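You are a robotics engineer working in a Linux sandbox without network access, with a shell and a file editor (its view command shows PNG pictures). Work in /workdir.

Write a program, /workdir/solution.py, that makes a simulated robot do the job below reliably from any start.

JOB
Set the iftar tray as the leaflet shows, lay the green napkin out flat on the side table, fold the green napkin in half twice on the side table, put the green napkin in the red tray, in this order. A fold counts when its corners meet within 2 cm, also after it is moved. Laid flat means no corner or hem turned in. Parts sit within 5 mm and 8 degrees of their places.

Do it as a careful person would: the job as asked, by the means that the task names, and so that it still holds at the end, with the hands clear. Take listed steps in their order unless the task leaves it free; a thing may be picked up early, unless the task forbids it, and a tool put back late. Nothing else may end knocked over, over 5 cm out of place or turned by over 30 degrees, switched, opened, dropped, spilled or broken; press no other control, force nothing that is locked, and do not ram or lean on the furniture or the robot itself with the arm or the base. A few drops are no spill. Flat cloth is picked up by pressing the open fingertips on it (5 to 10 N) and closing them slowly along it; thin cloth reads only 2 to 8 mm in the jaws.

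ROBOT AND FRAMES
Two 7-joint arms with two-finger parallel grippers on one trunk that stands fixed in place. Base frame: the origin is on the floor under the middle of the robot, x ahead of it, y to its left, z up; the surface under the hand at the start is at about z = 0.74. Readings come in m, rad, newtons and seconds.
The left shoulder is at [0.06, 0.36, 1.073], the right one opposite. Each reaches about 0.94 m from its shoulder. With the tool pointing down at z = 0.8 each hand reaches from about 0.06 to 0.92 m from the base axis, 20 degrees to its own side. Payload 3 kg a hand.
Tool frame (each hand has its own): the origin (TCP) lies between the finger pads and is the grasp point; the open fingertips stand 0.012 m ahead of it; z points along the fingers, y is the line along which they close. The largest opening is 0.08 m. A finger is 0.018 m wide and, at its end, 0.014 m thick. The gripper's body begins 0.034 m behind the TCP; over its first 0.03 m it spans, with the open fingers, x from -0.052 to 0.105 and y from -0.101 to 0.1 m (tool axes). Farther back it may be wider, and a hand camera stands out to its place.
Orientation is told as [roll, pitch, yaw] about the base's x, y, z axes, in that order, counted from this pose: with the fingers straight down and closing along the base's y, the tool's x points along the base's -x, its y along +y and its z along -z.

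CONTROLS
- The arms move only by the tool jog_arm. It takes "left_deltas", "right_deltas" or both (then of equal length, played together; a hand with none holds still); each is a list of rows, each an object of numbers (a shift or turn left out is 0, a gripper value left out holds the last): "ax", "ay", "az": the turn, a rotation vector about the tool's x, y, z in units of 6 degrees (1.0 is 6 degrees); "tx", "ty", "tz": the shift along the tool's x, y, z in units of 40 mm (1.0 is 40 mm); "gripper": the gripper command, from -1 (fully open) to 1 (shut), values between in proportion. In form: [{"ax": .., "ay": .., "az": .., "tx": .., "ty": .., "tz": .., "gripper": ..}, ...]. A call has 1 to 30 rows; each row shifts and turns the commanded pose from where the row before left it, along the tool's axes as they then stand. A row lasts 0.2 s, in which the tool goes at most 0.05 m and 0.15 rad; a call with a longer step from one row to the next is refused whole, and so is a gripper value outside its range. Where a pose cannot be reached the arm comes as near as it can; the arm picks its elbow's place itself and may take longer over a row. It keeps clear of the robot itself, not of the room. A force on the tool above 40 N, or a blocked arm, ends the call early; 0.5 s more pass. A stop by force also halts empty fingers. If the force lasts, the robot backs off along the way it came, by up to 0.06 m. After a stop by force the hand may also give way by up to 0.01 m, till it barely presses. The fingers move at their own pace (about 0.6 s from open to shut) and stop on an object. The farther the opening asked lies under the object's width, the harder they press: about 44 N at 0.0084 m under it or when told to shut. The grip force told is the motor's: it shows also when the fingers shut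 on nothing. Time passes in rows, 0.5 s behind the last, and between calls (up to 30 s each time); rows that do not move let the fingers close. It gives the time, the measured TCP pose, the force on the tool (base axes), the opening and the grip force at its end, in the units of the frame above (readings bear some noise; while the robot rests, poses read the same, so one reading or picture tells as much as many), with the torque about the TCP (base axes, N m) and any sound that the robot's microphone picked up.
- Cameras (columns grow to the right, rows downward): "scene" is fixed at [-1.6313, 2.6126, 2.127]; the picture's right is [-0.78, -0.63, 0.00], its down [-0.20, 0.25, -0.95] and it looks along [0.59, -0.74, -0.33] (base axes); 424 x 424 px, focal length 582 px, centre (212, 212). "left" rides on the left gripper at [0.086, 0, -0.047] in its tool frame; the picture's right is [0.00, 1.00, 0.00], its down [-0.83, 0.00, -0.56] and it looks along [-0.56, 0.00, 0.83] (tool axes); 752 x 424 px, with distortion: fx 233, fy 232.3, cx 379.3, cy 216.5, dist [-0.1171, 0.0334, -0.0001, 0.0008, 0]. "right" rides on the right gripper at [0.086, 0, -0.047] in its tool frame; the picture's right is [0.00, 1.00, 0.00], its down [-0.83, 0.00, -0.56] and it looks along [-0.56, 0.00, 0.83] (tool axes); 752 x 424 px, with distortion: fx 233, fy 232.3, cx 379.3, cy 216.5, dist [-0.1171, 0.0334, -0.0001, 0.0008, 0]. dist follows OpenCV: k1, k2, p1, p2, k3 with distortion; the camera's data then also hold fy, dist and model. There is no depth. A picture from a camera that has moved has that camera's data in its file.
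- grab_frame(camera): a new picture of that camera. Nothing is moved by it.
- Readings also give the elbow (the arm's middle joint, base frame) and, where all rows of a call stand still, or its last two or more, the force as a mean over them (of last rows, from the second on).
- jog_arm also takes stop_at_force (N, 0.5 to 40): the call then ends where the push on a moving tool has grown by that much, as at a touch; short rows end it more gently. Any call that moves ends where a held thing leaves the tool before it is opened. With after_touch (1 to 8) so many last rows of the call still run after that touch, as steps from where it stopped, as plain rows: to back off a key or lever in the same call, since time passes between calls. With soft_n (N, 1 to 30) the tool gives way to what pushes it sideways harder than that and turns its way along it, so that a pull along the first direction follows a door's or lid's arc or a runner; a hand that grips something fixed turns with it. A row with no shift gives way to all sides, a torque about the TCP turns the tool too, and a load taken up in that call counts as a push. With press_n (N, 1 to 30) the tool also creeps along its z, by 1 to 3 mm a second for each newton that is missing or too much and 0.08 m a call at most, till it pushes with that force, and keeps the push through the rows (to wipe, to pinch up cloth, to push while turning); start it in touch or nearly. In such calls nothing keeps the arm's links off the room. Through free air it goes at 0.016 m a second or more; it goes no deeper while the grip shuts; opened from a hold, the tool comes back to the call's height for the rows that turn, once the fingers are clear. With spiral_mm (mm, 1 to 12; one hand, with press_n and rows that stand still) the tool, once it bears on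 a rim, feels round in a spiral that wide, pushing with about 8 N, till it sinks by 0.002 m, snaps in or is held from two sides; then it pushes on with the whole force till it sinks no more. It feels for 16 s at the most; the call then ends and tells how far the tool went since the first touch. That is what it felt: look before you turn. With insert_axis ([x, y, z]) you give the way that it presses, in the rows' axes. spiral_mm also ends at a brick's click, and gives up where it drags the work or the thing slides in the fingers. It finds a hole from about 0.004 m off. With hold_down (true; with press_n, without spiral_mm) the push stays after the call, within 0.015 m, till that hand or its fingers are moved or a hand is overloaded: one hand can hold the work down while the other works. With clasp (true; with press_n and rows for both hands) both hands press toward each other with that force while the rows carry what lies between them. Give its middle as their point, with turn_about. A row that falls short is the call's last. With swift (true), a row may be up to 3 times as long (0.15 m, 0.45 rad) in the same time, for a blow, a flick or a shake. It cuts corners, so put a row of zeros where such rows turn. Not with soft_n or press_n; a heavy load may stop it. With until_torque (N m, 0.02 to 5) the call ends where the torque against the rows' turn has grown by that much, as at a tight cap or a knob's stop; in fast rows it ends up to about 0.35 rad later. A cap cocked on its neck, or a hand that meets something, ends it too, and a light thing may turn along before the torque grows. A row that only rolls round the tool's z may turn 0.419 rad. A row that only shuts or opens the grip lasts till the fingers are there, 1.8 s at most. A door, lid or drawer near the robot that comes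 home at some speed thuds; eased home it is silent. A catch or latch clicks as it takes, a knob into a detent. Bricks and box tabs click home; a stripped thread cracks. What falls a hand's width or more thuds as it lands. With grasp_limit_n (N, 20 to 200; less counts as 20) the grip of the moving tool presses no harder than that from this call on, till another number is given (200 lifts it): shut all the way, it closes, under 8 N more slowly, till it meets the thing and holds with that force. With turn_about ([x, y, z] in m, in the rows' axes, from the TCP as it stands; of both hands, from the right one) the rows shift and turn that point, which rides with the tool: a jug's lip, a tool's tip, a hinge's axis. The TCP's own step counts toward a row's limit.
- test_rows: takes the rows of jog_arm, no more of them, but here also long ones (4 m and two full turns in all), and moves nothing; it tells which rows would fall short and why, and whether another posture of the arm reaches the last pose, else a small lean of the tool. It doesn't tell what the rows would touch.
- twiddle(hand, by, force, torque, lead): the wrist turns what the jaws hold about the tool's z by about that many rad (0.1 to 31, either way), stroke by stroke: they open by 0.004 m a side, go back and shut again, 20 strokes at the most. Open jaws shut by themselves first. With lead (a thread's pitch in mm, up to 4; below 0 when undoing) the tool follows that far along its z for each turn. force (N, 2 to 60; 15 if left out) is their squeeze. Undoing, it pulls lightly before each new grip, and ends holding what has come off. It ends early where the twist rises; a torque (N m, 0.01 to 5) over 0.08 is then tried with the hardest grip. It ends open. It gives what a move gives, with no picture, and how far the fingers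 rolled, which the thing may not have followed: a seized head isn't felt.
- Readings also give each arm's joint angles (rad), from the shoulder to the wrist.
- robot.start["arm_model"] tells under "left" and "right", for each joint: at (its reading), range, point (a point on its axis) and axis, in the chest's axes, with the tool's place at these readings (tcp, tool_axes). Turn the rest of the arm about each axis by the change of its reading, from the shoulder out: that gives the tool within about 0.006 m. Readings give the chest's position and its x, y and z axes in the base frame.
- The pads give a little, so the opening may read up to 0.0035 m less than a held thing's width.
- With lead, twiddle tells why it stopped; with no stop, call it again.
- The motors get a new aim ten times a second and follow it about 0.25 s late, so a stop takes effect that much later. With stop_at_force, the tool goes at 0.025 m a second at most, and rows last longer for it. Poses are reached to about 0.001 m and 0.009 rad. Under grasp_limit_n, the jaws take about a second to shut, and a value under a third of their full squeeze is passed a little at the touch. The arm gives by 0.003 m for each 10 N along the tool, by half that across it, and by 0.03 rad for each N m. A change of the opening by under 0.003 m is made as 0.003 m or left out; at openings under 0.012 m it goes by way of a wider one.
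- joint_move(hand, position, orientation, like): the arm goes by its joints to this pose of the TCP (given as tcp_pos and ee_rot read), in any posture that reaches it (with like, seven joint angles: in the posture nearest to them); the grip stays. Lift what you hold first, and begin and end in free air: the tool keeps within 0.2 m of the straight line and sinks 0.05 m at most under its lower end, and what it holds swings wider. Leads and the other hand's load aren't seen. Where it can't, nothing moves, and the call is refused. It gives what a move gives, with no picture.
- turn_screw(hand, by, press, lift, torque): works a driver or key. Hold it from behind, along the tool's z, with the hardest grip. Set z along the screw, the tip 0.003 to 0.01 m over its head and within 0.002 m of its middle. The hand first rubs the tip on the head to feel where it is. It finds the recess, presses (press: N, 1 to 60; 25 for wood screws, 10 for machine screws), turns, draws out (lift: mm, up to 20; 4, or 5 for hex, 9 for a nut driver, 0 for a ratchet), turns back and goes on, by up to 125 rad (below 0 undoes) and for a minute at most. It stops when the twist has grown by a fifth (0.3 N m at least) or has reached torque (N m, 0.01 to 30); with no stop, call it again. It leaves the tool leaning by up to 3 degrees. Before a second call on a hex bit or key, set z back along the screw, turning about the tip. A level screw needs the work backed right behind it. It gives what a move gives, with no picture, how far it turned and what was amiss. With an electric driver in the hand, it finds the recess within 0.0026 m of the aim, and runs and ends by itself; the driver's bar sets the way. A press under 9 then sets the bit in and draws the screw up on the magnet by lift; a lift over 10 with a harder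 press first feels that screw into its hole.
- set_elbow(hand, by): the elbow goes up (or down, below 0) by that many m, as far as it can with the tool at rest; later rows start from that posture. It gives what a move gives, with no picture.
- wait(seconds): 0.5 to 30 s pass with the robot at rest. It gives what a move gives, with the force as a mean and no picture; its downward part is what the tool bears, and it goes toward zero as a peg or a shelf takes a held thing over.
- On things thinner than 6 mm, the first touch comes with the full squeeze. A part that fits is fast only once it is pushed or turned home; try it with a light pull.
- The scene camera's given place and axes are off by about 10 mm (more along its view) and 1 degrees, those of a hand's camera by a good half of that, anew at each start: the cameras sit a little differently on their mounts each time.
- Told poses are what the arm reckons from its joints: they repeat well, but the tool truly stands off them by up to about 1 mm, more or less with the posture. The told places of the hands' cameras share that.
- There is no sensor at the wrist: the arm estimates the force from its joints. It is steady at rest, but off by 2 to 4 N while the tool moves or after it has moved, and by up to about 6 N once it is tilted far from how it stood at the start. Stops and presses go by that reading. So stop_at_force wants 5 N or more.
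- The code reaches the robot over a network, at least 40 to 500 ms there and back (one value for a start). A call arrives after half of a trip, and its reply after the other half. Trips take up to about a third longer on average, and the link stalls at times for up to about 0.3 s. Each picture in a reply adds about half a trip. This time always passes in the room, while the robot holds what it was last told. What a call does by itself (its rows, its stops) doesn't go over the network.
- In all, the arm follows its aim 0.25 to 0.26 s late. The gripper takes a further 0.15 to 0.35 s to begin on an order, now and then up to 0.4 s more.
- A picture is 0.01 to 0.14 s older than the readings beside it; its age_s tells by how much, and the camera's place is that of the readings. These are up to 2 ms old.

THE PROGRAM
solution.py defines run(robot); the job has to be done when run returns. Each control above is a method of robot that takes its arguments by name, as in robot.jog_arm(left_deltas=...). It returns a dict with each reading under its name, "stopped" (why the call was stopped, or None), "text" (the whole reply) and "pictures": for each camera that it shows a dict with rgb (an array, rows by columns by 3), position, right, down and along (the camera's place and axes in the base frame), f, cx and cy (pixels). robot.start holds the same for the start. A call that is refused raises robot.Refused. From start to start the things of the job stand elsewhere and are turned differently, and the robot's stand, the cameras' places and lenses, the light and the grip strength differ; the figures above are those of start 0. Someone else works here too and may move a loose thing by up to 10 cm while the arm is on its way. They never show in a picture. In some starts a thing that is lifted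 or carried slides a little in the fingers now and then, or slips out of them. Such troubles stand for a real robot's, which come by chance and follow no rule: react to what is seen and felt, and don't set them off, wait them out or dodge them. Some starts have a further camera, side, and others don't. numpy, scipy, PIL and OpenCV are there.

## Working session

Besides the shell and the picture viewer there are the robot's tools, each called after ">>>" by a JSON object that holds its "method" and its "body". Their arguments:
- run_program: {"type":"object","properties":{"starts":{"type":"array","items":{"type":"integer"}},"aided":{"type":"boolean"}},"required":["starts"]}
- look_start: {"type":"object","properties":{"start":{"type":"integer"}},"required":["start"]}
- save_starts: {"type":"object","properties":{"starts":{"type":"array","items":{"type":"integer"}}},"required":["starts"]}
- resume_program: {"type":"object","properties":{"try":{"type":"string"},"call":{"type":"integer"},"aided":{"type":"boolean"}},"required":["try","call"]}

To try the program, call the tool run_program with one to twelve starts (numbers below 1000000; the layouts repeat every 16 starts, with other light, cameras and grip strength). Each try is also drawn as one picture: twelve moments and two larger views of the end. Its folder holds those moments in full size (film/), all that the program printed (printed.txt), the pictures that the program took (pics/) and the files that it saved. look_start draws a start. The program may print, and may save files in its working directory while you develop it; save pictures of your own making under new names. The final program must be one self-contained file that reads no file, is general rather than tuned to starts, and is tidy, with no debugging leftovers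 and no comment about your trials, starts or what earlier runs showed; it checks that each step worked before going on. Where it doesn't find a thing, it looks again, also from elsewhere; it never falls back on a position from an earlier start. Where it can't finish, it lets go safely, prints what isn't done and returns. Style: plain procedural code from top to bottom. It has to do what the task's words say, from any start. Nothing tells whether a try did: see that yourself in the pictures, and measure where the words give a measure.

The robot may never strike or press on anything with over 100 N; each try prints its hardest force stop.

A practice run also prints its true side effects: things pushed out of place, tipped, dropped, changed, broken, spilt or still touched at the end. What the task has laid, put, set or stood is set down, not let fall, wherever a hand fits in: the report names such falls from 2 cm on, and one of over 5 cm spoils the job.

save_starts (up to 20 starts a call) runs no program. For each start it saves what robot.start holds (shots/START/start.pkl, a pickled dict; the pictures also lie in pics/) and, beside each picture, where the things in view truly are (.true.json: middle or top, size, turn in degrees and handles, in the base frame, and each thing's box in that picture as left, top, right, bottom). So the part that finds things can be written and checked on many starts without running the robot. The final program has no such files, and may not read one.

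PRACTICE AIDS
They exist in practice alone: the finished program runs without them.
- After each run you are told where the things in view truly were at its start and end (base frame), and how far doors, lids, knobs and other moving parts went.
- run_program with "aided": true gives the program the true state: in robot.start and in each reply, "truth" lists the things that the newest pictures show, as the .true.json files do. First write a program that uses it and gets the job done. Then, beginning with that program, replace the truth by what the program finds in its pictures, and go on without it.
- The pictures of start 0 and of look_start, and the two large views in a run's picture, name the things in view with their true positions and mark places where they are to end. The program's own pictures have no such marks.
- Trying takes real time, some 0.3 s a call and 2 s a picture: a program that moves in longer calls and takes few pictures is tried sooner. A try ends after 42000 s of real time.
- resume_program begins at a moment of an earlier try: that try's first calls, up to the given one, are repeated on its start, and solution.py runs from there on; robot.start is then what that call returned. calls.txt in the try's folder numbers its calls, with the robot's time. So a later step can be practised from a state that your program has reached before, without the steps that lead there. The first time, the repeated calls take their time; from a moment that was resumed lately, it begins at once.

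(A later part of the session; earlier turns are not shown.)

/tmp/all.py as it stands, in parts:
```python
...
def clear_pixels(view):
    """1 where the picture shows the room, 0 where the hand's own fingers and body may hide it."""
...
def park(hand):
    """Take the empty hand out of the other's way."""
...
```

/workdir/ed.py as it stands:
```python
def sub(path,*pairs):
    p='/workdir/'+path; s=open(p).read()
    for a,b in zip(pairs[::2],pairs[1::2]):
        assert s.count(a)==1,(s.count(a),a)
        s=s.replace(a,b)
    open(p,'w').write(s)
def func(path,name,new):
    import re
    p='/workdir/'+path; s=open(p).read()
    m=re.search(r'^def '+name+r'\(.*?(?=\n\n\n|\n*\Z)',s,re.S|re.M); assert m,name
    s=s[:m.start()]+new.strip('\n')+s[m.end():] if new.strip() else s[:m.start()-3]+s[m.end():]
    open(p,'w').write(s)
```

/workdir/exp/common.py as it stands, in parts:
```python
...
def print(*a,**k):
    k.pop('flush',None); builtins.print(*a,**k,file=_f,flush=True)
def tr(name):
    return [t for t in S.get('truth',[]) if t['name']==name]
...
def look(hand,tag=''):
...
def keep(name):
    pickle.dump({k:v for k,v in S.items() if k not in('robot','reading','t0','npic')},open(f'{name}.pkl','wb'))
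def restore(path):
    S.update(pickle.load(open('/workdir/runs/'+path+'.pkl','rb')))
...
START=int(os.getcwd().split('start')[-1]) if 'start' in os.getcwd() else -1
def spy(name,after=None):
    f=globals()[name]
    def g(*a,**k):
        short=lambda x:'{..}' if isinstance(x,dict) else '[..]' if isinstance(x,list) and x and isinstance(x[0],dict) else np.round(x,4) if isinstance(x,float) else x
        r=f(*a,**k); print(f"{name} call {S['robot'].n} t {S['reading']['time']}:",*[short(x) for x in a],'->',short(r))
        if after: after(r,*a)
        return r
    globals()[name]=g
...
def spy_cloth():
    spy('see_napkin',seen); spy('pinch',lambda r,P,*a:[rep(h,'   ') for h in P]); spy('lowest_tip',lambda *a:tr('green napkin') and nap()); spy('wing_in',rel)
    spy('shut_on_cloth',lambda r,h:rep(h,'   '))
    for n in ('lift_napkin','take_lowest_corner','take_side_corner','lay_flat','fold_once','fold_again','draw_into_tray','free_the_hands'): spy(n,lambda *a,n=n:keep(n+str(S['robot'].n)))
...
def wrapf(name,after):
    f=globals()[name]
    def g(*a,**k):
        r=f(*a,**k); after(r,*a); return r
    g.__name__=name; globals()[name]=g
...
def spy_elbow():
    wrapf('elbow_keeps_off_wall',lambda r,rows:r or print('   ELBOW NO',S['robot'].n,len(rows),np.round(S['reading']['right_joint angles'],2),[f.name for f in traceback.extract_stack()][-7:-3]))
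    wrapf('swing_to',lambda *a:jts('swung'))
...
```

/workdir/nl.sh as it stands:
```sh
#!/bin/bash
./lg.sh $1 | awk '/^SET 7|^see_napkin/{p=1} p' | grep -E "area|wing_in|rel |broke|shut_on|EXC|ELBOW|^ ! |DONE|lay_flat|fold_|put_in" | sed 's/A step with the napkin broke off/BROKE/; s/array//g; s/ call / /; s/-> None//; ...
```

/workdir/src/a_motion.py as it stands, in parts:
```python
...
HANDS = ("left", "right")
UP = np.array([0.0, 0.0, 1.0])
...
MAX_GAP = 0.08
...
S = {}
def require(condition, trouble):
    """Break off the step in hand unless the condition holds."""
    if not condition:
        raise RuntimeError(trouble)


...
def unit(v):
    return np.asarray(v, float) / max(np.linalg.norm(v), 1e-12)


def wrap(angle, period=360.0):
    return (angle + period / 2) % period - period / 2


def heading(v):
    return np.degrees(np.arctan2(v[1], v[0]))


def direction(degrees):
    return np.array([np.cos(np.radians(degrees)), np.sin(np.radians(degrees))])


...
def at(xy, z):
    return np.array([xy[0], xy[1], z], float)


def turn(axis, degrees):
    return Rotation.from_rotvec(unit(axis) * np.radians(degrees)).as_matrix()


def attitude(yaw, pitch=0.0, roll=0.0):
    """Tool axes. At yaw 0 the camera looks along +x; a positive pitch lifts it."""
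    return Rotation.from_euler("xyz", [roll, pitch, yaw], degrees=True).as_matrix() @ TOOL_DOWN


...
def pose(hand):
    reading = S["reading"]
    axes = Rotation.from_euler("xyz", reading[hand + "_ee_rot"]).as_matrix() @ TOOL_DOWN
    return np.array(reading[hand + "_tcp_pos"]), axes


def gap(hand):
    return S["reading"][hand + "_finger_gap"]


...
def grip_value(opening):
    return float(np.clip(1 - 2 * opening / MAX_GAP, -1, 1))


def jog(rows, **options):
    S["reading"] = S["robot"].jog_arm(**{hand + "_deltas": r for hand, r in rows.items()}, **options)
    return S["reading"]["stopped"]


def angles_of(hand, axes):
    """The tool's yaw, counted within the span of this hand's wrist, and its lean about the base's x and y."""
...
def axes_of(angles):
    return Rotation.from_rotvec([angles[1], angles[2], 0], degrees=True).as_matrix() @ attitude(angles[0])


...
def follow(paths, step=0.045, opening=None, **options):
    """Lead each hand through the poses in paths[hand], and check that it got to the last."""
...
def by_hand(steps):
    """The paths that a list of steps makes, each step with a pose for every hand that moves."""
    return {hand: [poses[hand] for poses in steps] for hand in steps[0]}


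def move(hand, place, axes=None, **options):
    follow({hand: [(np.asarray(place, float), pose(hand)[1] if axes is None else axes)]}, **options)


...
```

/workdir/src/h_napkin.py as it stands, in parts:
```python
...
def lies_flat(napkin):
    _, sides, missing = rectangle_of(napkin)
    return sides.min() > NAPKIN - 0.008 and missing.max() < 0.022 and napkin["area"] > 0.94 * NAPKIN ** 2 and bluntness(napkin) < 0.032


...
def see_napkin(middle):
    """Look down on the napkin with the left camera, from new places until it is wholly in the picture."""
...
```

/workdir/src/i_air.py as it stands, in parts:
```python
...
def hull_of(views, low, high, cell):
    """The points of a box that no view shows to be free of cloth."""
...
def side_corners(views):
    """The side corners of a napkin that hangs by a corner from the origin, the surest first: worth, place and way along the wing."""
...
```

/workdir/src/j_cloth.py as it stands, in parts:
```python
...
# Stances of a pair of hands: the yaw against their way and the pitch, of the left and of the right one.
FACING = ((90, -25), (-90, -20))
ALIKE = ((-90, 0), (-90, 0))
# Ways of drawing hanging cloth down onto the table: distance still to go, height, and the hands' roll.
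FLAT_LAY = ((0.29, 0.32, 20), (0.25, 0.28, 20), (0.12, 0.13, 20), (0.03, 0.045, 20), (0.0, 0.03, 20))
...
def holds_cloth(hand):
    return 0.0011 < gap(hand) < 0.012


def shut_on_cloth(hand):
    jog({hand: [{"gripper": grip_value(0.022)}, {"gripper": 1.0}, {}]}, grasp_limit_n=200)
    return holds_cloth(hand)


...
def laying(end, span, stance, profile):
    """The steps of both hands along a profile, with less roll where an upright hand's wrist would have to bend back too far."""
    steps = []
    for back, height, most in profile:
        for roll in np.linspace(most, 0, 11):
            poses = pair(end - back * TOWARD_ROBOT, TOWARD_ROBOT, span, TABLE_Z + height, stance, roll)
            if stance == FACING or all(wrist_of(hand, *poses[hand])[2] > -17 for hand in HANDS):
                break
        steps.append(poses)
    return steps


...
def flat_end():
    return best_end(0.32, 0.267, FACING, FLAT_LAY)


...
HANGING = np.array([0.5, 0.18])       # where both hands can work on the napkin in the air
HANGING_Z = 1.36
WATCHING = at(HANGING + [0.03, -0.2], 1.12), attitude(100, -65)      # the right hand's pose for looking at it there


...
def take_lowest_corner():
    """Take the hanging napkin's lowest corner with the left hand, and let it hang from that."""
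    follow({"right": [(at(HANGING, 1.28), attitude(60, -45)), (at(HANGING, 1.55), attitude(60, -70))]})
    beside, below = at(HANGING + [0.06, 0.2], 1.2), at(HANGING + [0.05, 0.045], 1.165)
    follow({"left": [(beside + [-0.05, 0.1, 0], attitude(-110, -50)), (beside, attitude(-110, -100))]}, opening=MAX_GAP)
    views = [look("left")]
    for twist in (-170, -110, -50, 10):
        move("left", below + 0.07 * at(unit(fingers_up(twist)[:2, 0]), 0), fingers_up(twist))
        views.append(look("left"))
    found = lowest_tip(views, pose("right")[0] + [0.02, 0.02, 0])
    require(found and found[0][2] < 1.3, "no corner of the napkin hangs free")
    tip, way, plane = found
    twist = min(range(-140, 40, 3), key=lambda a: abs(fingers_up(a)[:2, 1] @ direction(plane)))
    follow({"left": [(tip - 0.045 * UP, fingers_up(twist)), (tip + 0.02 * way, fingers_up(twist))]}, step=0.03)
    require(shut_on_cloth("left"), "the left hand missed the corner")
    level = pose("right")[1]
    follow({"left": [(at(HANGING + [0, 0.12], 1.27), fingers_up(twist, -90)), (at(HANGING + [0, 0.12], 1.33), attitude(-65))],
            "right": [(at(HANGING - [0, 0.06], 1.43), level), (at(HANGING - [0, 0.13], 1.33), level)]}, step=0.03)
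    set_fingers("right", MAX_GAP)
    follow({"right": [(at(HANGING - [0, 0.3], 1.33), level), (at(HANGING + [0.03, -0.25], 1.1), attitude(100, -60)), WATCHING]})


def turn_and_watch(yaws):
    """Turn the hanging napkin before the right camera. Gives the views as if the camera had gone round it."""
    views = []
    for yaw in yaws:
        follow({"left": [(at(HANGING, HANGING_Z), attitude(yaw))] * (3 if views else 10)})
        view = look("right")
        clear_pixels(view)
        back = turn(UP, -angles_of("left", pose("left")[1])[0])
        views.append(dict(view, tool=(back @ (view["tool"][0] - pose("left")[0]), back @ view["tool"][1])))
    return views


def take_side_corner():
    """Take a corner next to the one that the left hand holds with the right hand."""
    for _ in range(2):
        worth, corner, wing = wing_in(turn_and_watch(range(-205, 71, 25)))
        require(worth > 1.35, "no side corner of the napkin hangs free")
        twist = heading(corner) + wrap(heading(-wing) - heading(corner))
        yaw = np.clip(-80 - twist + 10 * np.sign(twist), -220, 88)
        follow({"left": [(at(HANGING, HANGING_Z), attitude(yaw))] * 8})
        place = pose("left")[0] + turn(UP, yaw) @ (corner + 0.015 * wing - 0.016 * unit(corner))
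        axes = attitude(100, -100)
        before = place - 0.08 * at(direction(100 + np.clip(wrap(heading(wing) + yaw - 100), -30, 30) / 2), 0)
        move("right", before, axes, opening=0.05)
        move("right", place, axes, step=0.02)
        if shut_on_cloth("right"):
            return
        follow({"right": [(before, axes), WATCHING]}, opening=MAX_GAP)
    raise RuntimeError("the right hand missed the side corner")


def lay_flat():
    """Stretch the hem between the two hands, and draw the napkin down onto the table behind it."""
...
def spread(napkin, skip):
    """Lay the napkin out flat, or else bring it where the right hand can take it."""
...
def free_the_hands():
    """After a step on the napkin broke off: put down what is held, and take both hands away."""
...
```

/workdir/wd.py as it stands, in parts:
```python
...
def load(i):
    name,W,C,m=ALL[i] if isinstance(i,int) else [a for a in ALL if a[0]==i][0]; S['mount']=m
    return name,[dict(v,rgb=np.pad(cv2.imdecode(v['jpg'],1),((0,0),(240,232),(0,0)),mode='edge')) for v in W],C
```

```bash
cd /workdir && cat ed.py && python3 - <<'E'
from ed import *
p='src/j_cloth.py'
sub(p,'''WATCHING = at(HANGING + [0.03, -0.2], 1.12), attitude(100, -65)      # the right hand's pose for looking at it there
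''','''WING_GAP = 0.038


def watching(aside):
    """The right hand's pose for looking at the hanging napkin, so many degrees round it."""
    return at(HANGING + 0.2 * direction(aside - 81), 1.12), attitude(100 + aside, -65)
''')
sub(p,'attitude(100, -60)), WATCHING]})','attitude(100, -60)), watching(0)]})')
func(p,'turn_and_watch','''def turn_and_watch():
    """Turn the hanging napkin before the right camera. Gives the views as if the camera had gone round it."""
    views = []
    for yaw, aside in np.linspace((-215, 25), (85, -25), 15):
        follow(by_hand([{"left": (at(HANGING, HANGING_Z), attitude(yaw)), "right": watching(aside)}] * (3 if views else 16)))
        view = look("right")
        clear_pixels(view)
        back = turn(UP, -angles_of("left", pose("left")[1])[0])
        views.append(dict(view, tool=(back @ (view["tool"][0] - pose("left")[0]), back @ view["tool"][1])))
    return views


def wing_grasps(views):
    """Ways to take a side corner: cost, the left hand's yaw for it and its yaw once the hem is uncurled, the corner and its wing."""
    hull = hull_of(views, [-0.12, -0.12, -0.34], [0.12, 0.12, -0.2], 0.008)
    for worth, corner, wing in side_corners(views):
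        sense = np.sign(np.cross(wing, corner)[2])
        flipped, curl = divmod((sense * heading(-wing) - 45) % 360, 180)
        uncurled = 90 if flipped else -90
        beside = np.vstack([corner, hull[np.abs(hull[:, 2] - corner[2] - 0.016) < 0.025]])
        for askew in range(-40, 41, 5):
            yaw = uncurled + 10 - sense * (curl + 45) + askew
            jut = ((corner - beside)[:, :2] @ direction(100 - yaw)).max()
            if worth > 0.42 and -220 <= yaw <= 88:
                yield max(jut - 0.012, 0) / 0.04 + (askew / 70) ** 2 - min(worth, 0.8), yaw, uncurled, corner, wing
''')
func(p,'take_side_corner','''def take_side_corner():
    """Take a corner next to the one that the left hand holds with the right hand. Gives the left yaw that uncurls the hem."""
    for _ in range(2):
        grasps = list(wing_grasps(turn_and_watch()))
        require(grasps, "no side corner of the napkin hangs free")
        _, yaw, uncurled, corner, wing = min(grasps, key=lambda grasp: grasp[0])
        follow(by_hand([{"left": (at(HANGING, HANGING_Z), attitude(yaw)), "right": watching(0)}] * 12))
        place = pose("left")[0] + turn(UP, yaw) @ (corner + 0.015 * wing - 0.016 * unit(corner))
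        axes = attitude(100, -100)
        before = place - 0.08 * at(direction(100 + wrap(heading(wing) + yaw - 100) / 2), 0)
        move("right", before, axes, opening=WING_GAP)
        move("right", place, axes, step=0.02)
        if shut_on_cloth("right"):
            return uncurled
        follow({"right": [(before, axes), watching(0)]}, opening=MAX_GAP)
    raise RuntimeError("the right hand missed the side corner")
''')
func(p,'lay_flat','''def lay_flat(uncurled):
    """Stretch the hem between the two hands, and draw the napkin down onto the table behind it."""
    (top, axes), low = pose("left"), pose("right")[0]
    span, yaw = np.linalg.norm(top - low), angles_of("left", axes)[0]
    steps, end, stance = [], flat_end(), FACING if uncurled < 0 else FACING_FLIPPED
    for part in np.linspace(0, 1, 7)[1:]:
        middle = (1 - part) * (top + low) / 2 + part * np.array([0.54, end[1], 1.14])
        half = unit((1 - part) * unit(top - low) + [0, part, 0]) * span / 2
        steps.append({"left": (middle + half, axes_of([yaw + part * (uncurled - yaw), -25 * part, 0])),
                      "right": (middle - half, attitude(100 - 10 * part, -100 + 80 * part))})
    follow(by_hand(steps))
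    require(all(holds_cloth(hand) for hand in HANDS), "a corner slipped out")
    follow(by_hand(laying(end, span, stance, FLAT_LAY)), step=0.023)
    jog({hand: [{"gripper": grip_value(0.06)}] for hand in HANDS})
    follow(by_hand(laying(end, span + 0.05, stance, ((-0.015, 0.06, 20), (-0.015, 0.08, 20), (0.05, 0.14, 0), (0.05, 0.24, 0)))), step=0.03)
''')
sub(p,'''FACING = ((90, -25), (-90, -20))
''','''FACING = ((90, -25), (-90, -20))
FACING_FLIPPED = ((-90, 25), (-90, -20))
''')
sub(p,'if stance == FACING or all','if stance != ALIKE or all')
sub(p,'''        take_side_corner()
        lay_flat()
''','''        lay_flat(take_side_corner())
''')
E
cat build.sh; cat exp/e24.py; cat nl.sh; cat wd.py; cat dev.py
```

```text
def sub(path,*pairs):
    p='/workdir/'+path; s=open(p).read()
    for a,b in zip(pairs[::2],pairs[1::2]):
        assert s.count(a)==1,(s.count(a),a)
        s=s.replace(a,b)
    open(p,'w').write(s)
def func(path,name,new):
    import re
    p='/workdir/'+path; s=open(p).read()
    m=re.search(r'^def '+name+r'\(.*?(?=\n\n\n|\n*\Z)',s,re.S|re.M); assert m,name
    s=s[:m.start()]+new.strip('\n')+s[m.end():] if new.strip() else s[:m.start()-3]+s[m.end():]
    open(p,'w').write(s)
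#!/bin/sh
cd /workdir; cat src/*.py exp/common.py exp/$1.py > solution.py; python3 -m py_compile solution.py
def main(robot):
    global spread,put_back,free_the_hands
    spy_tray(); spy_cloth(); s0=spread; p0=put_back; f0=free_the_hands; count={'s':0,'p':0,'f':0}
    def limit(k,n):
        count[k]+=1
        if count[k]>n: raise Enough
    def spread(*a): limit('s',3); s0(*a)
    def put_back(): limit('p',5); p0()
    def free_the_hands(): limit('f',5); f0()
    real=S['robot']; truth=S['truth']
    class Keep(dict): pass
    _go()
    tray_truth()
def _go():
    done=set()
    if any(attempt(look_round) for _ in range(3)) and set_tray():
        done.add(SET); see_to_napkin(done)
        for hand in HANDS: attempt(park,hand)
    print('DONE',done)
#!/bin/bash
./lg.sh $1 | awk '/^SET 7|^see_napkin/{p=1} p' | grep -E "area|wing_in|rel |broke|shut_on|EXC|ELBOW|^ ! |DONE|lay_flat|fold_|put_in" | sed 's/A step with the napkin broke off/BROKE/; s/array//g; s/ call / /; s/-> None//; s/\[\.\.\] -> //; s/(\(\([0-9]\.[0-9][0-9]\)[0-9]*\))/\2/; s/{\.\.}//' | cut -c1-${2:-190}
from dev import *
from multiprocessing import Pool
cv2.setNumThreads(1)
ALL=pickle.load(open('/workdir/scans.pkl','rb'))
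def load(i):
    name,W,C,m=ALL[i] if isinstance(i,int) else [a for a in ALL if a[0]==i][0]; S['mount']=m
    return name,[dict(v,rgb=np.pad(cv2.imdecode(v['jpg'],1),((0,0),(240,232),(0,0)),mode='edge')) for v in W],C
import sys,pickle,glob,time
for f in sorted(glob.glob('/workdir/src/*.py')): exec(compile(open(f).read(),f,'exec'))
np.set_printoptions(precision=4,suppress=True,linewidth=200)
PIX=0.0
def views(d,sel=None):
    if not d.startswith(('runs','/')): d='/workdir/runs/'+d
    f=open(f'{d}/log.pkl','rb'); V=[]
    while True:
        try: v=pickle.load(f)
        except Exception: break
        S['mount']=v['mount']
        if sel is None or (sel(v) if callable(sel) else v['n'] in sel):
            v['rgb']=cv2.imdecode(v['rgb'],1); V.append(v); S.update(v['state'])
    S.setdefault('obstacles',{}); S.setdefault('wall',-1.0); S.setdefault('held',None)
    return V
def tru(V,name):
    for v in V:
        t=[t for t in v['truth'] if t['name']==name]
        if t: return t
def save(n,im):
    im=np.clip(im,0,255).astype(np.uint8)
    cv2.imwrite(f'/workdir/v/{n}.png',im[...,::-1] if im.ndim==3 else im)
def tile(ims,cols):
    ims=list(ims)
    while len(ims)%cols: ims.append(ims[0]*0)
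    return np.vstack([np.hstack(ims[i:i+cols]) for i in range(0,len(ims),cols)])
```

```bash
cd /workdir && sed -i "s/spy('wing_in',rel)/wrapf('side_corners',cands)/" exp/common.py && cat >> exp/common.py <<'E'
def cands(r,*a):
    C=(np.array(tr('green napkin')[0]['own_corners'])-pose('left')[0])@turn(UP,angles_of('left',pose('left')[1])[0]) if tr('green napkin') else np.zeros((1,3))
    print('   rel',(C*1000).round().astype(int).tolist())
    print('   cands',*[f"{w:.2f} {(c*1000).round().astype(int)} h{heading(g):.0f} e{1000*np.linalg.norm(C-c,axis=1).min():.0f};" for w,c,g in r[:4] if w>.3])
def spy_grasps():
    f=wing_grasps
    def g(V):
        r=list(f(V))
        if r: c,y,u,co,w=min(r,key=lambda x:x[0]); print(f"   chosen cost {c:.2f} yaw {y:.0f} final {u} {(co*1000).round().astype(int)} askew {wrap(heading(w)+y-100):.0f} sense {np.sign(np.cross(w,co)[2]):.0f}")
        return r
    globals()['wing_grasps']=g
def corner_offsets(tag):
    if tr('green napkin'):
        C=np.array(tr('green napkin')[0]['own_corners'])
        print('  ',tag,*[f"{h} {(min((C-pose(h)[0])@pose(h)[1],key=np.linalg.norm)*1000).round().astype(int)} gap {gap(h)}" for h in HANDS],'span',np.linalg.norm(pose('left')[0]-pose('right')[0]).round(3))
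E
cat > exp/e27.py <<'E'
def main(robot):
    global follow
    spy('see_napkin',seen); spy_grasps(); wrapf('side_corners',cands); spy_elbow()
    wrapf('shut_on_cloth',lambda r,h:(corner_offsets('shut '+h),h=='right' and look('right','shut')))
    wrapf('take_lowest_corner',lambda *a:(keep('hung%d'%robot.n),print('HUNG',robot.n)))
    f0=follow
    def follow(paths,*a,**k):
        if k.get('step')==0.023: corner_offsets('stretched'); look('left','stretched'); look('right','stretched')
        return f0(paths,*a,**k)
    restore(f'086_start{START}/room'); S['obstacles'].pop('parts',None)
    move("left", [0.45, pose("left")[0][1] + 0.2, 1.07])
    middle=flat_end()+[0.13,-0.05]
    for k in range(4):
        try:
            park('right'); n=see_napkin(middle); middle=flat_end()+[0.13,0]
            if k==3 or (k==2 and lies_flat(n)): break
            spread(n,k)
        except (RuntimeError,robot.Refused) as e: print('broke',e); free_the_hands()
E
./build.sh e27; cat > t33.py <<'E'
from wd import *
for i in (0,3,7,12,20):
    name,W,C=load(i); t=time.time(); G=list(wing_grasps(W))
    print(name,round(time.time()-t),len(G),[(round(c,2),round(y),u,(co*1000).round().tolist(),round(wrap(heading(w)+y-100))) for c,y,u,co,w in sorted(G,key=lambda g:g[0])[:2]])
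E
python3 t33.py
```

```text
0.0 12 25 [(np.float64(0.54), 47, -90, [9.0, -42.0, -266.0], -40), (np.float64(0.56), 52, -90, [9.0, -42.0, -266.0], -35)]
1.0 7 62 [(np.float32(-0.64), 86, -90, [-30.0, -51.0, -288.0], -10), (np.float32(-0.63), 86, -90, [-30.0, -53.0, -288.0], -5)]
2.1 13 0 []
6.1 8 7 [(np.float32(-0.31), 86, -90, [-44.0, -26.0, -294.0], -30), (np.float32(-0.24), 81, -90, [-44.0, -26.0, -294.0], -35)]
10.1 14 33 [(np.float64(-0.19), -193, -90, [1.0, 56.0, -258.0], 40), (np.float64(-0.18), -198, -90, [1.0, 56.0, -258.0], 35)]
```

>>> {"method": "run_program", "body": {"starts": [48,50,51,53,54,56,57,58,59,60,62,68], "aided": true}}

```text
start 48: the program ran to its end; ended at 301 s after 225 calls; force stops 0; side effects: none; picture: runs/090_start48/film.png
truly, at the start (base frame, m): red tray middle [0.552, -0.247, 0.748], turned -87.0 degrees; steel coaster middle [0.555, -0.552, 0.758], turned -90.0 degrees; tea glass middle [0.762, -0.505, 0.766], turned -89.0 degrees; glass cover middle [0.661, -0.447, 0.766], turned -91.0 degrees; date bowl middle [0.495, -0.474, 0.762], turned -90.0 degrees; date middle [0.35, -0.45, 0.749], turned 60.0 degrees; date middle [0.393, -0.556, 0.759], turned -13.0 degrees; date middle [0.491, -0.623, 0.749], turned 180.0 degrees; green napkin middle [0.619, 0.002, 0.754], its own corners [[0.577, -0.013, 0.741], [0.538, 0.052, 0.742], [0.603, 0.085, 0.746], [0.677, -0.109, 0.741]], 32% lying open; side table top [0.725, -0.265, 0.74], turned -90.0 degrees; red tray top [0.498, -0.249, 0.744], turned -87.0 degrees; wooden board middle [0.53, -0.51, 0.745], turned -90.0 degrees
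truly, at the end (base frame, m): red tray middle [0.552, -0.247, 0.748], turned -87.0 degrees; steel coaster middle [0.555, -0.552, 0.758], turned -90.0 degrees; tea glass middle [0.762, -0.505, 0.766], turned -89.0 degrees; glass cover middle [0.661, -0.447, 0.766], turned -91.0 degrees; date bowl middle [0.495, -0.474, 0.762], turned -90.0 degrees; date middle [0.35, -0.45, 0.749], turned 60.0 degrees; date middle [0.393, -0.556, 0.759], turned -13.0 degrees; date middle [0.491, -0.623, 0.749], turned 180.0 degrees; green napkin middle [0.572, 0.164, 0.741], its own corners [[0.423, 0.32, 0.741], [0.728, 0.31, 0.741], [0.721, 0.004, 0.741], [0.416, 0.019, 0.741]], 99% lying open; side table top [0.725, -0.265, 0.74], turned -90.0 degrees; red tray top [0.498, -0.249, 0.744], turned -87.0 degrees; wooden board middle [0.53, -0.51, 0.745], turned -90.0 degrees

start 50: the program ran to its end; ended at 304 s after 223 calls; force stops 0; side effects: none; picture: runs/090_start50/film.png
truly, at the start (base frame, m): red tray middle [0.491, -0.283, 0.748], turned 102.0 degrees; steel coaster middle [0.521, -0.588, 0.758], turned -90.0 degrees; tea glass middle [0.643, -0.659, 0.784], turned -54.0 degrees; glass cover middle [0.606, -0.502, 0.766], turned -90.0 degrees; date bowl middle [0.461, -0.51, 0.762], turned -90.0 degrees; date middle [0.361, -0.479, 0.759], turned -97.0 degrees; date middle [0.315, -0.603, 0.749], turned 70.0 degrees; date middle [0.44, -0.61, 0.759], turned -28.0 degrees; green napkin middle [0.574, -0.048, 0.755], its own corners [[0.54, -0.073, 0.741], [0.521, -0.008, 0.787], [0.532, 0.018, 0.747], [0.651, -0.141, 0.741]], 30% lying open; side table top [0.675, -0.315, 0.74], turned -90.0 degrees; red tray top [0.544, -0.272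, 0.744], turned 102.0 degrees; wooden board middle [0.496, -0.546, 0.745], turned -90.0 degrees; iftar tray leaflet middle [0.812, -0.317, 0.873], turned -97.0 degrees
truly, at the end (base frame, m): red tray middle [0.491, -0.283, 0.748], turned 102.0 degrees; steel coaster middle [0.521, -0.588, 0.758], turned -90.0 degrees; tea glass middle [0.643, -0.659, 0.784], turned -54.0 degrees; glass cover middle [0.606, -0.502, 0.766], turned -90.0 degrees; date bowl middle [0.461, -0.51, 0.762], turned -90.0 degrees; date middle [0.361, -0.479, 0.759], turned -97.0 degrees; date middle [0.315, -0.603, 0.749], turned 70.0 degrees; date middle [0.44, -0.61, 0.759], turned -28.0 degrees; green napkin middle [0.536, 0.142, 0.741], its own corners [[0.386, 0.294, 0.741], [0.69, 0.289, 0.741], [0.685, -0.018, 0.743], [0.383, 0.003, 0.741]], 98% lying open; side table top [0.675, -0.315, 0.74], turned -90.0 degrees; red tray top [0.544, -0.272, 0.744], turned 102.0 degrees; wooden board middle [0.496, -0.546, 0.745], turned -90.0 degrees

start 51: the program ran to its end; ended at 322 s after 235 calls; force stops 0; side effects: none; picture: runs/090_start51/film.png
truly, at the start (base frame, m): red tray middle [0.422, -0.032, 0.748], turned 81.0 degrees; steel coaster middle [0.473, -0.321, 0.758], turned -86.0 degrees; tea glass middle [0.585, -0.429, 0.784], turned 171.0 degrees; glass cover middle [0.567, -0.225, 0.766], turned -114.0 degrees; date bowl middle [0.366, -0.252, 0.762], turned -86.0 degrees; date middle [0.482, -0.234, 0.759], turned -19.0 degrees; green napkin middle [0.476, 0.158, 0.759], its own corners [[0.447, 0.129, 0.741], [0.393, 0.172, 0.756], [0.443, 0.205, 0.754], [0.563, 0.099, 0.743]], 27% lying open; side table top [0.625, -0.065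, 0.74], turned -90.0 degrees; red tray top [0.476, -0.041, 0.744], turned 81.0 degrees; iftar tray leaflet middle [0.801, -0.1, 0.873], turned -79.0 degrees; wooden board middle [0.446, -0.281, 0.745], turned -86.0 degrees
truly, at the end (base frame, m): red tray middle [0.422, -0.032, 0.748], turned 81.0 degrees; steel coaster middle [0.473, -0.321, 0.758], turned -86.0 degrees; tea glass middle [0.585, -0.429, 0.784], turned 171.0 degrees; glass cover middle [0.567, -0.225, 0.766], turned -114.0 degrees; date bowl middle [0.366, -0.252, 0.762], turned -86.0 degrees; date middle [0.265, -0.238, 0.749], turned -84.0 degrees; date middle [0.482, -0.234, 0.759], turned -19.0 degrees; date middle [0.272, -0.334, 0.749], turned -85.0 degrees; green napkin middle [0.468, 0.356, 0.743], its own corners [[0.611, 0.505, 0.741], [0.603, 0.2, 0.742], [0.394, 0.203, 0.741], [0.384, 0.504, 0.742]], 81% lying open; side table top [0.625, -0.065, 0.74], turned -90.0 degrees; red tray top [0.476, -0.041, 0.744], turned 81.0 degrees; wooden board middle [0.446, -0.281, 0.745], turned -86.0 degrees

start 53: the program ran to its end; ended at 311 s after 189 calls; force stops 0; side effects: none; picture: runs/090_start53/film.png
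truly, at the start (base frame, m): red tray middle [0.45, -0.042, 0.748], turned -88.0 degrees; steel coaster middle [0.444, -0.369, 0.758], turned -22.0 degrees; tea glass middle [0.675, -0.387, 0.784], turned 54.0 degrees; glass cover middle [0.561, -0.3, 0.766], turned -125.0 degrees; date bowl middle [0.389, -0.271, 0.762], turned -88.0 degrees; date middle [0.371, -0.348, 0.759], turned -80.0 degrees; date middle [0.274, -0.237, 0.759], turned 17.0 degrees; date middle [0.29, -0.389, 0.759], turned -37.0 degrees; green napkin middle [0.5, 0.237, 0.756], its own corners [[0.465, 0.217, 0.741], [0.434, 0.24, 0.756], [0.456, 0.281, 0.754], [0.594, 0.204, 0.741]], 28% lying open; side table top [0.625, -0.065, 0.74], turned -90.0 degrees; red tray top [0.395, -0.045, 0.744], turned -88.0 degrees; iftar tray leaflet middle [0.779, -0.093, 0.873], turned -102.0 degrees; wooden board middle [0.425, -0.305, 0.745], turned -88.0 degrees
truly, at the end (base frame, m): red tray middle [0.45, -0.042, 0.748], turned -88.0 degrees; steel coaster middle [0.444, -0.369, 0.758], turned -22.0 degrees; tea glass middle [0.675, -0.387, 0.784], turned 54.0 degrees; glass cover middle [0.561, -0.3, 0.766], turned -125.0 degrees; date bowl middle [0.389, -0.271, 0.762], turned -88.0 degrees; date middle [0.371, -0.348, 0.759], turned -80.0 degrees; date middle [0.274, -0.237, 0.759], turned 17.0 degrees; date middle [0.29, -0.389, 0.759], turned -37.0 degrees; green napkin middle [0.523, 0.223, 0.752], its own corners [[0.478, 0.319, 0.748], [0.593, 0.34, 0.743], [0.422, 0.16, 0.751], [0.567, 0.101, 0.749]], 31% lying open; side table top [0.625, -0.065, 0.74], turned -90.0 degrees; red tray top [0.395, -0.045, 0.744], turned -88.0 degrees; wooden board middle [0.425, -0.305, 0.745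], turned -88.0 degrees

start 54: the program ran to its end; ended at 410 s after 224 calls; force stops 0; side effects: none; picture: runs/090_start54/film.png
truly, at the start (base frame, m): red tray middle [0.49, -0.126, 0.748], turned 171.0 degrees; steel coaster middle [0.455, -0.452, 0.758], turned -90.0 degrees; tea glass middle [0.549, -0.493, 0.794], turned 101.0 degrees; glass cover middle [0.557, -0.357, 0.766], turned -63.0 degrees; date bowl middle [0.284, -0.314, 0.76], turned 87.0 degrees; date middle [0.379, -0.453, 0.759], turned -9.0 degrees; date middle [0.36, -0.513, 0.749], turned -130.0 degrees; green napkin middle [0.407, 0.13, 0.757], its own corners [[0.372, 0.108, 0.741], [0.372, 0.176, 0.786], [0.378, 0.209, 0.741], [0.488, 0.058, 0.741]], 29% lying open; side table top [0.625, -0.165, 0.74], turned -90.0 degrees; red tray top [0.498, -0.071, 0.744], turned 171.0 degrees; iftar tray leaflet middle [0.794, -0.206, 0.873], turned -84.0 degrees; wooden board middle [0.43, -0.41, 0.745], turned -90.0 degrees
truly, at the end (base frame, m): red tray middle [0.49, -0.126, 0.748], turned 171.0 degrees; steel coaster middle [0.455, -0.452, 0.758], turned -90.0 degrees; tea glass middle [0.549, -0.493, 0.794], turned 101.0 degrees; glass cover middle [0.557, -0.357, 0.766], turned -63.0 degrees; date bowl middle [0.284, -0.314, 0.76], turned 87.0 degrees; date middle [0.379, -0.453, 0.759], turned -9.0 degrees; date middle [0.36, -0.513, 0.749], turned -130.0 degrees; date middle [0.284, -0.423, 0.759], turned 14.0 degrees; green napkin middle [0.543, 0.32, 0.741], its own corners [[0.395, 0.47, 0.728], [0.692, 0.466, 0.739], [0.695, 0.162, 0.741], [0.389, 0.178, 0.741]], 99% lying open; side table top [0.625, -0.165, 0.74], turned -90.0 degrees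; red tray top [0.498, -0.071, 0.744], turned 171.0 degrees; wooden board middle [0.43, -0.41, 0.745], turned -90.0 degrees

start 56: the program ran to its end; ended at 252 s after 131 calls; force stops 0; side effects: none; picture: runs/090_start56/film.png
truly, at the start (base frame, m): red tray middle [0.537, -0.228, 0.748], turned 118.0 degrees; steel coaster middle [0.549, -0.602, 0.756], turned 141.0 degrees; tea glass middle [0.761, -0.572, 0.767], turned -96.0 degrees; glass cover middle [0.635, -0.462, 0.766], turned -88.0 degrees; date bowl middle [0.533, -0.478, 0.762], turned 122.0 degrees; date middle [0.435, -0.446, 0.759], turned 55.0 degrees; date middle [0.349, -0.554, 0.749], turned 52.0 degrees; date middle [0.444, -0.562, 0.759], turned 6.0 degrees; green napkin middle [0.525, -0.003, 0.755], its own corners [[0.494, -0.027, 0.741], [0.475, 0.029, 0.78], [0.474, 0.06, 0.745], [0.62, -0.059, 0.759]], 29% lying open; side table top [0.725, -0.265, 0.74], turned -90.0 degrees; red tray top [0.586, -0.202, 0.744], turned 118.0 degrees; wooden board middle [0.526, -0.51, 0.745], turned -88.0 degrees; iftar tray leaflet middle [0.901, -0.309, 0.873], turned -94.0 degrees
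truly, at the end (base frame, m): red tray middle [0.537, -0.228, 0.748], turned 118.0 degrees; steel coaster middle [0.549, -0.602, 0.756], turned 141.0 degrees; tea glass middle [0.761, -0.572, 0.767], turned -96.0 degrees; glass cover middle [0.635, -0.462, 0.766], turned -88.0 degrees; date bowl middle [0.533, -0.478, 0.762], turned 122.0 degrees; date middle [0.435, -0.446, 0.759], turned 55.0 degrees; date middle [0.349, -0.554, 0.749], turned 52.0 degrees; date middle [0.444, -0.562, 0.759], turned 6.0 degrees; green napkin middle [0.417, 0.178, 0.752], its own corners [[0.403, 0.125, 0.742], [0.447, 0.091, 0.747], [0.532, 0.116, 0.741], [0.49, 0.173, 0.77]], 30% lying open; side table top [0.725, -0.265, 0.74], turned -90.0 degrees; red tray top [0.586, -0.202, 0.744], turned 118.0 degrees; wooden board middle [0.526, -0.51, 0.745], turned -88.0 degrees

start 57: the program ran to its end; ended at 146 s after 100 calls; force stops 1, the hardest at 52 N; side effects: none; picture: runs/090_start57/film.png
truly, at the start (base frame, m): red tray middle [0.464, 0.047, 0.748], turned -85.0 degrees; steel coaster middle [0.437, -0.306, 0.755], turned 102.0 degrees; tea glass middle [0.65, -0.343, 0.767], turned 63.0 degrees; glass cover middle [0.593, -0.177, 0.763], turned 58.0 degrees; date bowl middle [0.325, -0.202, 0.762], turned 91.0 degrees; date middle [0.484, -0.164, 0.759], turned -14.0 degrees; date middle [0.285, -0.126, 0.759], turned 85.0 degrees; date middle [0.296, -0.326, 0.749], turned -22.0 degrees; green napkin middle [0.424, 0.277, 0.756], its own corners [[0.399, 0.246, 0.741], [0.338, 0.263, 0.75], [0.368, 0.312, 0.744], [0.532, 0.223, 0.741]], 30% lying open; side table top [0.625, 0.035, 0.74], turned -90.0 degrees; red tray top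 [0.409, 0.043, 0.744], turned -85.0 degrees; wooden board middle [0.43, -0.21, 0.745], turned -90.0 degrees; iftar tray leaflet middle [0.795, -0.025, 0.873], turned -88.0 degrees
truly, at the end (base frame, m): red tray middle [0.464, 0.047, 0.748], turned -85.0 degrees; steel coaster middle [0.437, -0.306, 0.755], turned 102.0 degrees; tea glass middle [0.65, -0.343, 0.767], turned 63.0 degrees; glass cover middle [0.593, -0.177, 0.763], turned 58.0 degrees; date bowl middle [0.325, -0.202, 0.762], turned 91.0 degrees; date middle [0.484, -0.164, 0.759], turned -14.0 degrees; date middle [0.285, -0.126, 0.759], turned 85.0 degrees; date middle [0.296, -0.326, 0.749], turned -22.0 degrees; green napkin middle [0.434, 0.441, 0.746], its own corners [[0.482, 0.51, 0.745], [0.248, 0.397, 0.761], [0.469, 0.57, 0.741], [0.54, 0.449, 0.741]], 49% lying open; side table top [0.625, 0.035, 0.74], turned -90.0 degrees; red tray top [0.409, 0.043, 0.744], turned -85.0 degrees; wooden board middle [0.43, -0.21, 0.745], turned -90.0 degrees

start 58: the program ran to its end; ended at 349 s after 222 calls; force stops 0; side effects: none; picture: runs/090_start58/film.png
truly, at the start (base frame, m): red tray middle [0.423, -0.036, 0.748], turned -91.0 degrees; steel coaster middle [0.408, -0.377, 0.758], turned -175.0 degrees; tea glass middle [0.661, -0.382, 0.766], turned -92.0 degrees; glass cover middle [0.599, -0.25, 0.762], turned 20.0 degrees; date bowl middle [0.398, -0.269, 0.762], turned -92.0 degrees; green napkin middle [0.501, 0.245, 0.754], its own corners [[0.468, 0.23, 0.741], [0.425, 0.294, 0.745], [0.479, 0.314, 0.747], [0.551, 0.131, 0.741]], 32% lying open; side table top [0.625, -0.065, 0.74], turned -90.0 degrees; red tray top [0.368, -0.035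, 0.744], turned -91.0 degrees; iftar tray leaflet middle [0.806, -0.076, 0.873], turned -82.0 degrees; wooden board middle [0.432, -0.306, 0.745], turned -92.0 degrees
truly, at the end (base frame, m): red tray middle [0.423, -0.036, 0.748], turned -91.0 degrees; steel coaster middle [0.408, -0.377, 0.758], turned -175.0 degrees; tea glass middle [0.661, -0.382, 0.766], turned -92.0 degrees; glass cover middle [0.599, -0.25, 0.762], turned 20.0 degrees; date bowl middle [0.398, -0.269, 0.762], turned -92.0 degrees; date middle [0.275, -0.247, 0.754], turned -30.0 degrees; date middle [0.325, -0.249, 0.759], turned -90.0 degrees; date middle [0.338, -0.371, 0.759], turned 86.0 degrees; green napkin middle [0.461, 0.378, 0.741], its own corners [[0.293, 0.504, 0.745], [0.591, 0.546, 0.741], [0.631, 0.241, 0.742], [0.327, 0.213, 0.741]], 98% lying open; side table top [0.625, -0.065, 0.74], turned -90.0 degrees; red tray top [0.368, -0.035, 0.744], turned -91.0 degrees; wooden board middle [0.432, -0.306, 0.745], turned -92.0 degrees

start 59: the program ran to its end; ended at 233 s after 155 calls; force stops 0; side effects: none; picture: runs/090_start59/film.png
truly, at the start (base frame, m): red tray middle [0.449, -0.175, 0.748], turned -76.0 degrees; steel coaster middle [0.458, -0.521, 0.758], turned 47.0 degrees; tea glass middle [0.664, -0.572, 0.767], turned -109.0 degrees; glass cover middle [0.54, -0.416, 0.766], turned -90.0 degrees; date bowl middle [0.395, -0.424, 0.762], turned -90.0 degrees; date middle [0.318, -0.574, 0.749], turned 21.0 degrees; date middle [0.468, -0.438, 0.759], turned -91.0 degrees; date middle [0.37, -0.563, 0.749], turned -49.0 degrees; green napkin middle [0.503, 0.018, 0.756], its own corners [[0.466, -0.006, 0.741],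 [0.437, 0.068, 0.748], [0.461, 0.075, 0.761], [0.6, -0.071, 0.746]], 33% lying open; side table top [0.625, -0.215, 0.74], turned -90.0 degrees; red tray top [0.395, -0.189, 0.744], turned -76.0 degrees; wooden board middle [0.43, -0.46, 0.745], turned -90.0 degrees; iftar tray leaflet middle [0.788, -0.217, 0.873], turned -87.0 degrees
truly, at the end (base frame, m): red tray middle [0.449, -0.175, 0.748], turned -76.0 degrees; steel coaster middle [0.458, -0.521, 0.758], turned 47.0 degrees; tea glass middle [0.664, -0.572, 0.767], turned -109.0 degrees; glass cover middle [0.54, -0.416, 0.766], turned -90.0 degrees; date bowl middle [0.395, -0.424, 0.762], turned -90.0 degrees; date middle [0.318, -0.574, 0.749], turned 21.0 degrees; date middle [0.468, -0.438, 0.759], turned -91.0 degrees; date middle [0.37, -0.563, 0.749], turned -49.0 degrees; green napkin middle [0.412, 0.196, 0.755], its own corners [[0.528, 0.155, 0.742], [0.475, 0.138, 0.757], [0.492, 0.198, 0.741], [0.357, 0.134, 0.761]], 25% lying open; side table top [0.625, -0.215, 0.74], turned -90.0 degrees; red tray top [0.395, -0.189, 0.744], turned -76.0 degrees; wooden board middle [0.43, -0.46, 0.745], turned -90.0 degrees

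start 60: the program ran to its end; ended at 495 s after 330 calls; force stops 0; side effects: none; picture: runs/090_start60/film.png
truly, at the start (base frame, m): red tray middle [0.42, -0.087, 0.748], turned -101.0 degrees; steel coaster middle [0.424, -0.436, 0.758], turned 74.0 degrees; tea glass middle [0.56, -0.418, 0.794], turned -53.0 degrees; glass cover middle [0.555, -0.305, 0.766], turned 87.0 degrees; date bowl middle [0.405, -0.322, 0.762], turned -94.0 degrees; date middle [0.483, -0.323, 0.759], turned -158.0 degrees; date middle [0.296, -0.291, 0.759], turned 99.0 degrees; date middle [0.364, -0.406, 0.759], turned -115.0 degrees; green napkin middle [0.439, 0.159, 0.754], its own corners [[0.402, 0.135, 0.741], [0.35, 0.181, 0.753], [0.462, 0.316, 0.741], [0.506, 0.059, 0.741]], 38% lying open; side table top [0.625, -0.115, 0.74], turned -90.0 degrees; red tray top [0.366, -0.076, 0.744], turned -101.0 degrees; iftar tray leaflet middle [0.79, -0.139, 0.873], turned -80.0 degrees; wooden board middle [0.438, -0.361, 0.745], turned -94.0 degrees
truly, at the end (base frame, m): red tray middle [0.42, -0.087, 0.748], turned -101.0 degrees; steel coaster middle [0.424, -0.436, 0.758], turned 74.0 degrees; tea glass middle [0.56, -0.418, 0.794], turned -53.0 degrees; glass cover middle [0.555, -0.305, 0.766], turned 87.0 degrees; date bowl middle [0.405, -0.322, 0.762], turned -94.0 degrees; date middle [0.483, -0.323, 0.759], turned -158.0 degrees; date middle [0.296, -0.291, 0.759], turned 99.0 degrees; date middle [0.364, -0.406, 0.759], turned -115.0 degrees; green napkin middle [0.53, 0.319, 0.741], its own corners [[0.395, 0.486, 0.741], [0.696, 0.443, 0.741], [0.662, 0.145, 0.742], [0.377, 0.212, 0.75]], 96% lying open; side table top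 [0.625, -0.115, 0.74], turned -90.0 degrees; red tray top [0.366, -0.076, 0.744], turned -101.0 degrees; wooden board middle [0.438, -0.361, 0.745], turned -94.0 degrees

start 62: the program ran to its end; ended at 233 s after 158 calls; force stops 0; side effects: none; picture: runs/090_start62/film.png
truly, at the start (base frame, m): red tray middle [0.447, -0.119, 0.748], turned 80.0 degrees; steel coaster middle [0.418, -0.474, 0.758], turned 15.0 degrees; tea glass middle [0.58, -0.568, 0.767], turned -167.0 degrees; glass cover middle [0.542, -0.32, 0.766], turned -70.0 degrees; date bowl middle [0.443, -0.34, 0.762], turned -87.0 degrees; date middle [0.339, -0.339, 0.759], turned -17.0 degrees; date middle [0.344, -0.387, 0.759], turned 45.0 degrees; date middle [0.283, -0.368, 0.759], turned -149.0 degrees; green napkin middle [0.475, 0.08, 0.754], its own corners [[0.442, 0.048, 0.741], [0.401, 0.113, 0.741], [0.484, 0.233, 0.741], [0.555, -0.013, 0.741]], 37% lying open; side table top [0.625, -0.165, 0.74], turned -90.0 degrees; red tray top [0.501, -0.129, 0.744], turned 80.0 degrees; iftar tray leaflet middle [0.763, -0.214, 0.873], turned -88.0 degrees; wooden board middle [0.429, -0.397, 0.745], turned -93.0 degrees
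truly, at the end (base frame, m): red tray middle [0.447, -0.119, 0.748], turned 80.0 degrees; steel coaster middle [0.418, -0.474, 0.758], turned 15.0 degrees; tea glass middle [0.58, -0.568, 0.767], turned -167.0 degrees; glass cover middle [0.542, -0.32, 0.766], turned -70.0 degrees; date bowl middle [0.443, -0.34, 0.762], turned -87.0 degrees; date middle [0.339, -0.339, 0.759], turned -17.0 degrees; date middle [0.344, -0.387, 0.759], turned 45.0 degrees; date middle [0.283, -0.368, 0.759], turned -149.0 degrees; green napkin middle [0.45, 0.188, 0.743], its own corners [[0.418, 0.412, 0.741], [0.488, 0.165, 0.741], [0.506, -0.013, 0.741], [0.385, 0.125, 0.756]], 48% lying open; side table top [0.625, -0.165, 0.74], turned -90.0 degrees; red tray top [0.501, -0.129, 0.744], turned 80.0 degrees; wooden board middle [0.429, -0.397, 0.745], turned -93.0 degrees

start 68: the program ran to its end; ended at 220 s after 159 calls; force stops 0; side effects: none; picture: runs/090_start68/film.png
truly, at the start (base frame, m): red tray middle [0.424, -0.219, 0.748], turned -97.0 degrees; steel coaster middle [0.376, -0.582, 0.758], turned 56.0 degrees; tea glass middle [0.663, -0.561, 0.767], turned -85.0 degrees; glass cover middle [0.543, -0.46, 0.766], turned -90.0 degrees; date bowl middle [0.398, -0.469, 0.762], turned -90.0 degrees; date middle [0.294, -0.461, 0.759], turned -115.0 degrees; date middle [0.449, -0.606, 0.749], turned 149.0 degrees; date middle [0.479, -0.473, 0.759], turned 92.0 degrees; green napkin middle [0.398, 0.035, 0.757], its own corners [[0.36, 0.022, 0.741], [0.319, 0.079, 0.743], [0.37, 0.103, 0.759], [0.468, -0.062, 0.741]], 31% lying open; side table top [0.625, -0.265, 0.74], turned -90.0 degrees; red tray top [0.369, -0.213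, 0.744], turned -97.0 degrees; wooden board middle [0.433, -0.504, 0.745], turned -90.0 degrees; iftar tray leaflet middle [0.768, -0.273, 0.873], turned -100.0 degrees
truly, at the end (base frame, m): red tray middle [0.424, -0.219, 0.748], turned -97.0 degrees; steel coaster middle [0.376, -0.582, 0.758], turned 56.0 degrees; tea glass middle [0.663, -0.561, 0.767], turned -85.0 degrees; glass cover middle [0.543, -0.46, 0.766], turned -90.0 degrees; date bowl middle [0.398, -0.469, 0.762], turned -90.0 degrees; date middle [0.294, -0.461, 0.759], turned -115.0 degrees; date middle [0.449, -0.606, 0.749], turned 149.0 degrees; date middle [0.479, -0.473, 0.759], turned 92.0 degrees; green napkin middle [0.595, 0.18, 0.749], its own corners [[0.441, 0.076, 0.745], [0.573, 0.235, 0.741], [0.688, 0.211, 0.741], [0.686, 0.237, 0.752]], 33% lying open; side table top [0.625, -0.265, 0.74], turned -90.0 degrees; red tray top [0.369, -0.213, 0.744], turned -97.0 degrees; wooden board middle [0.433, -0.504, 0.745], turned -90.0 degrees
```

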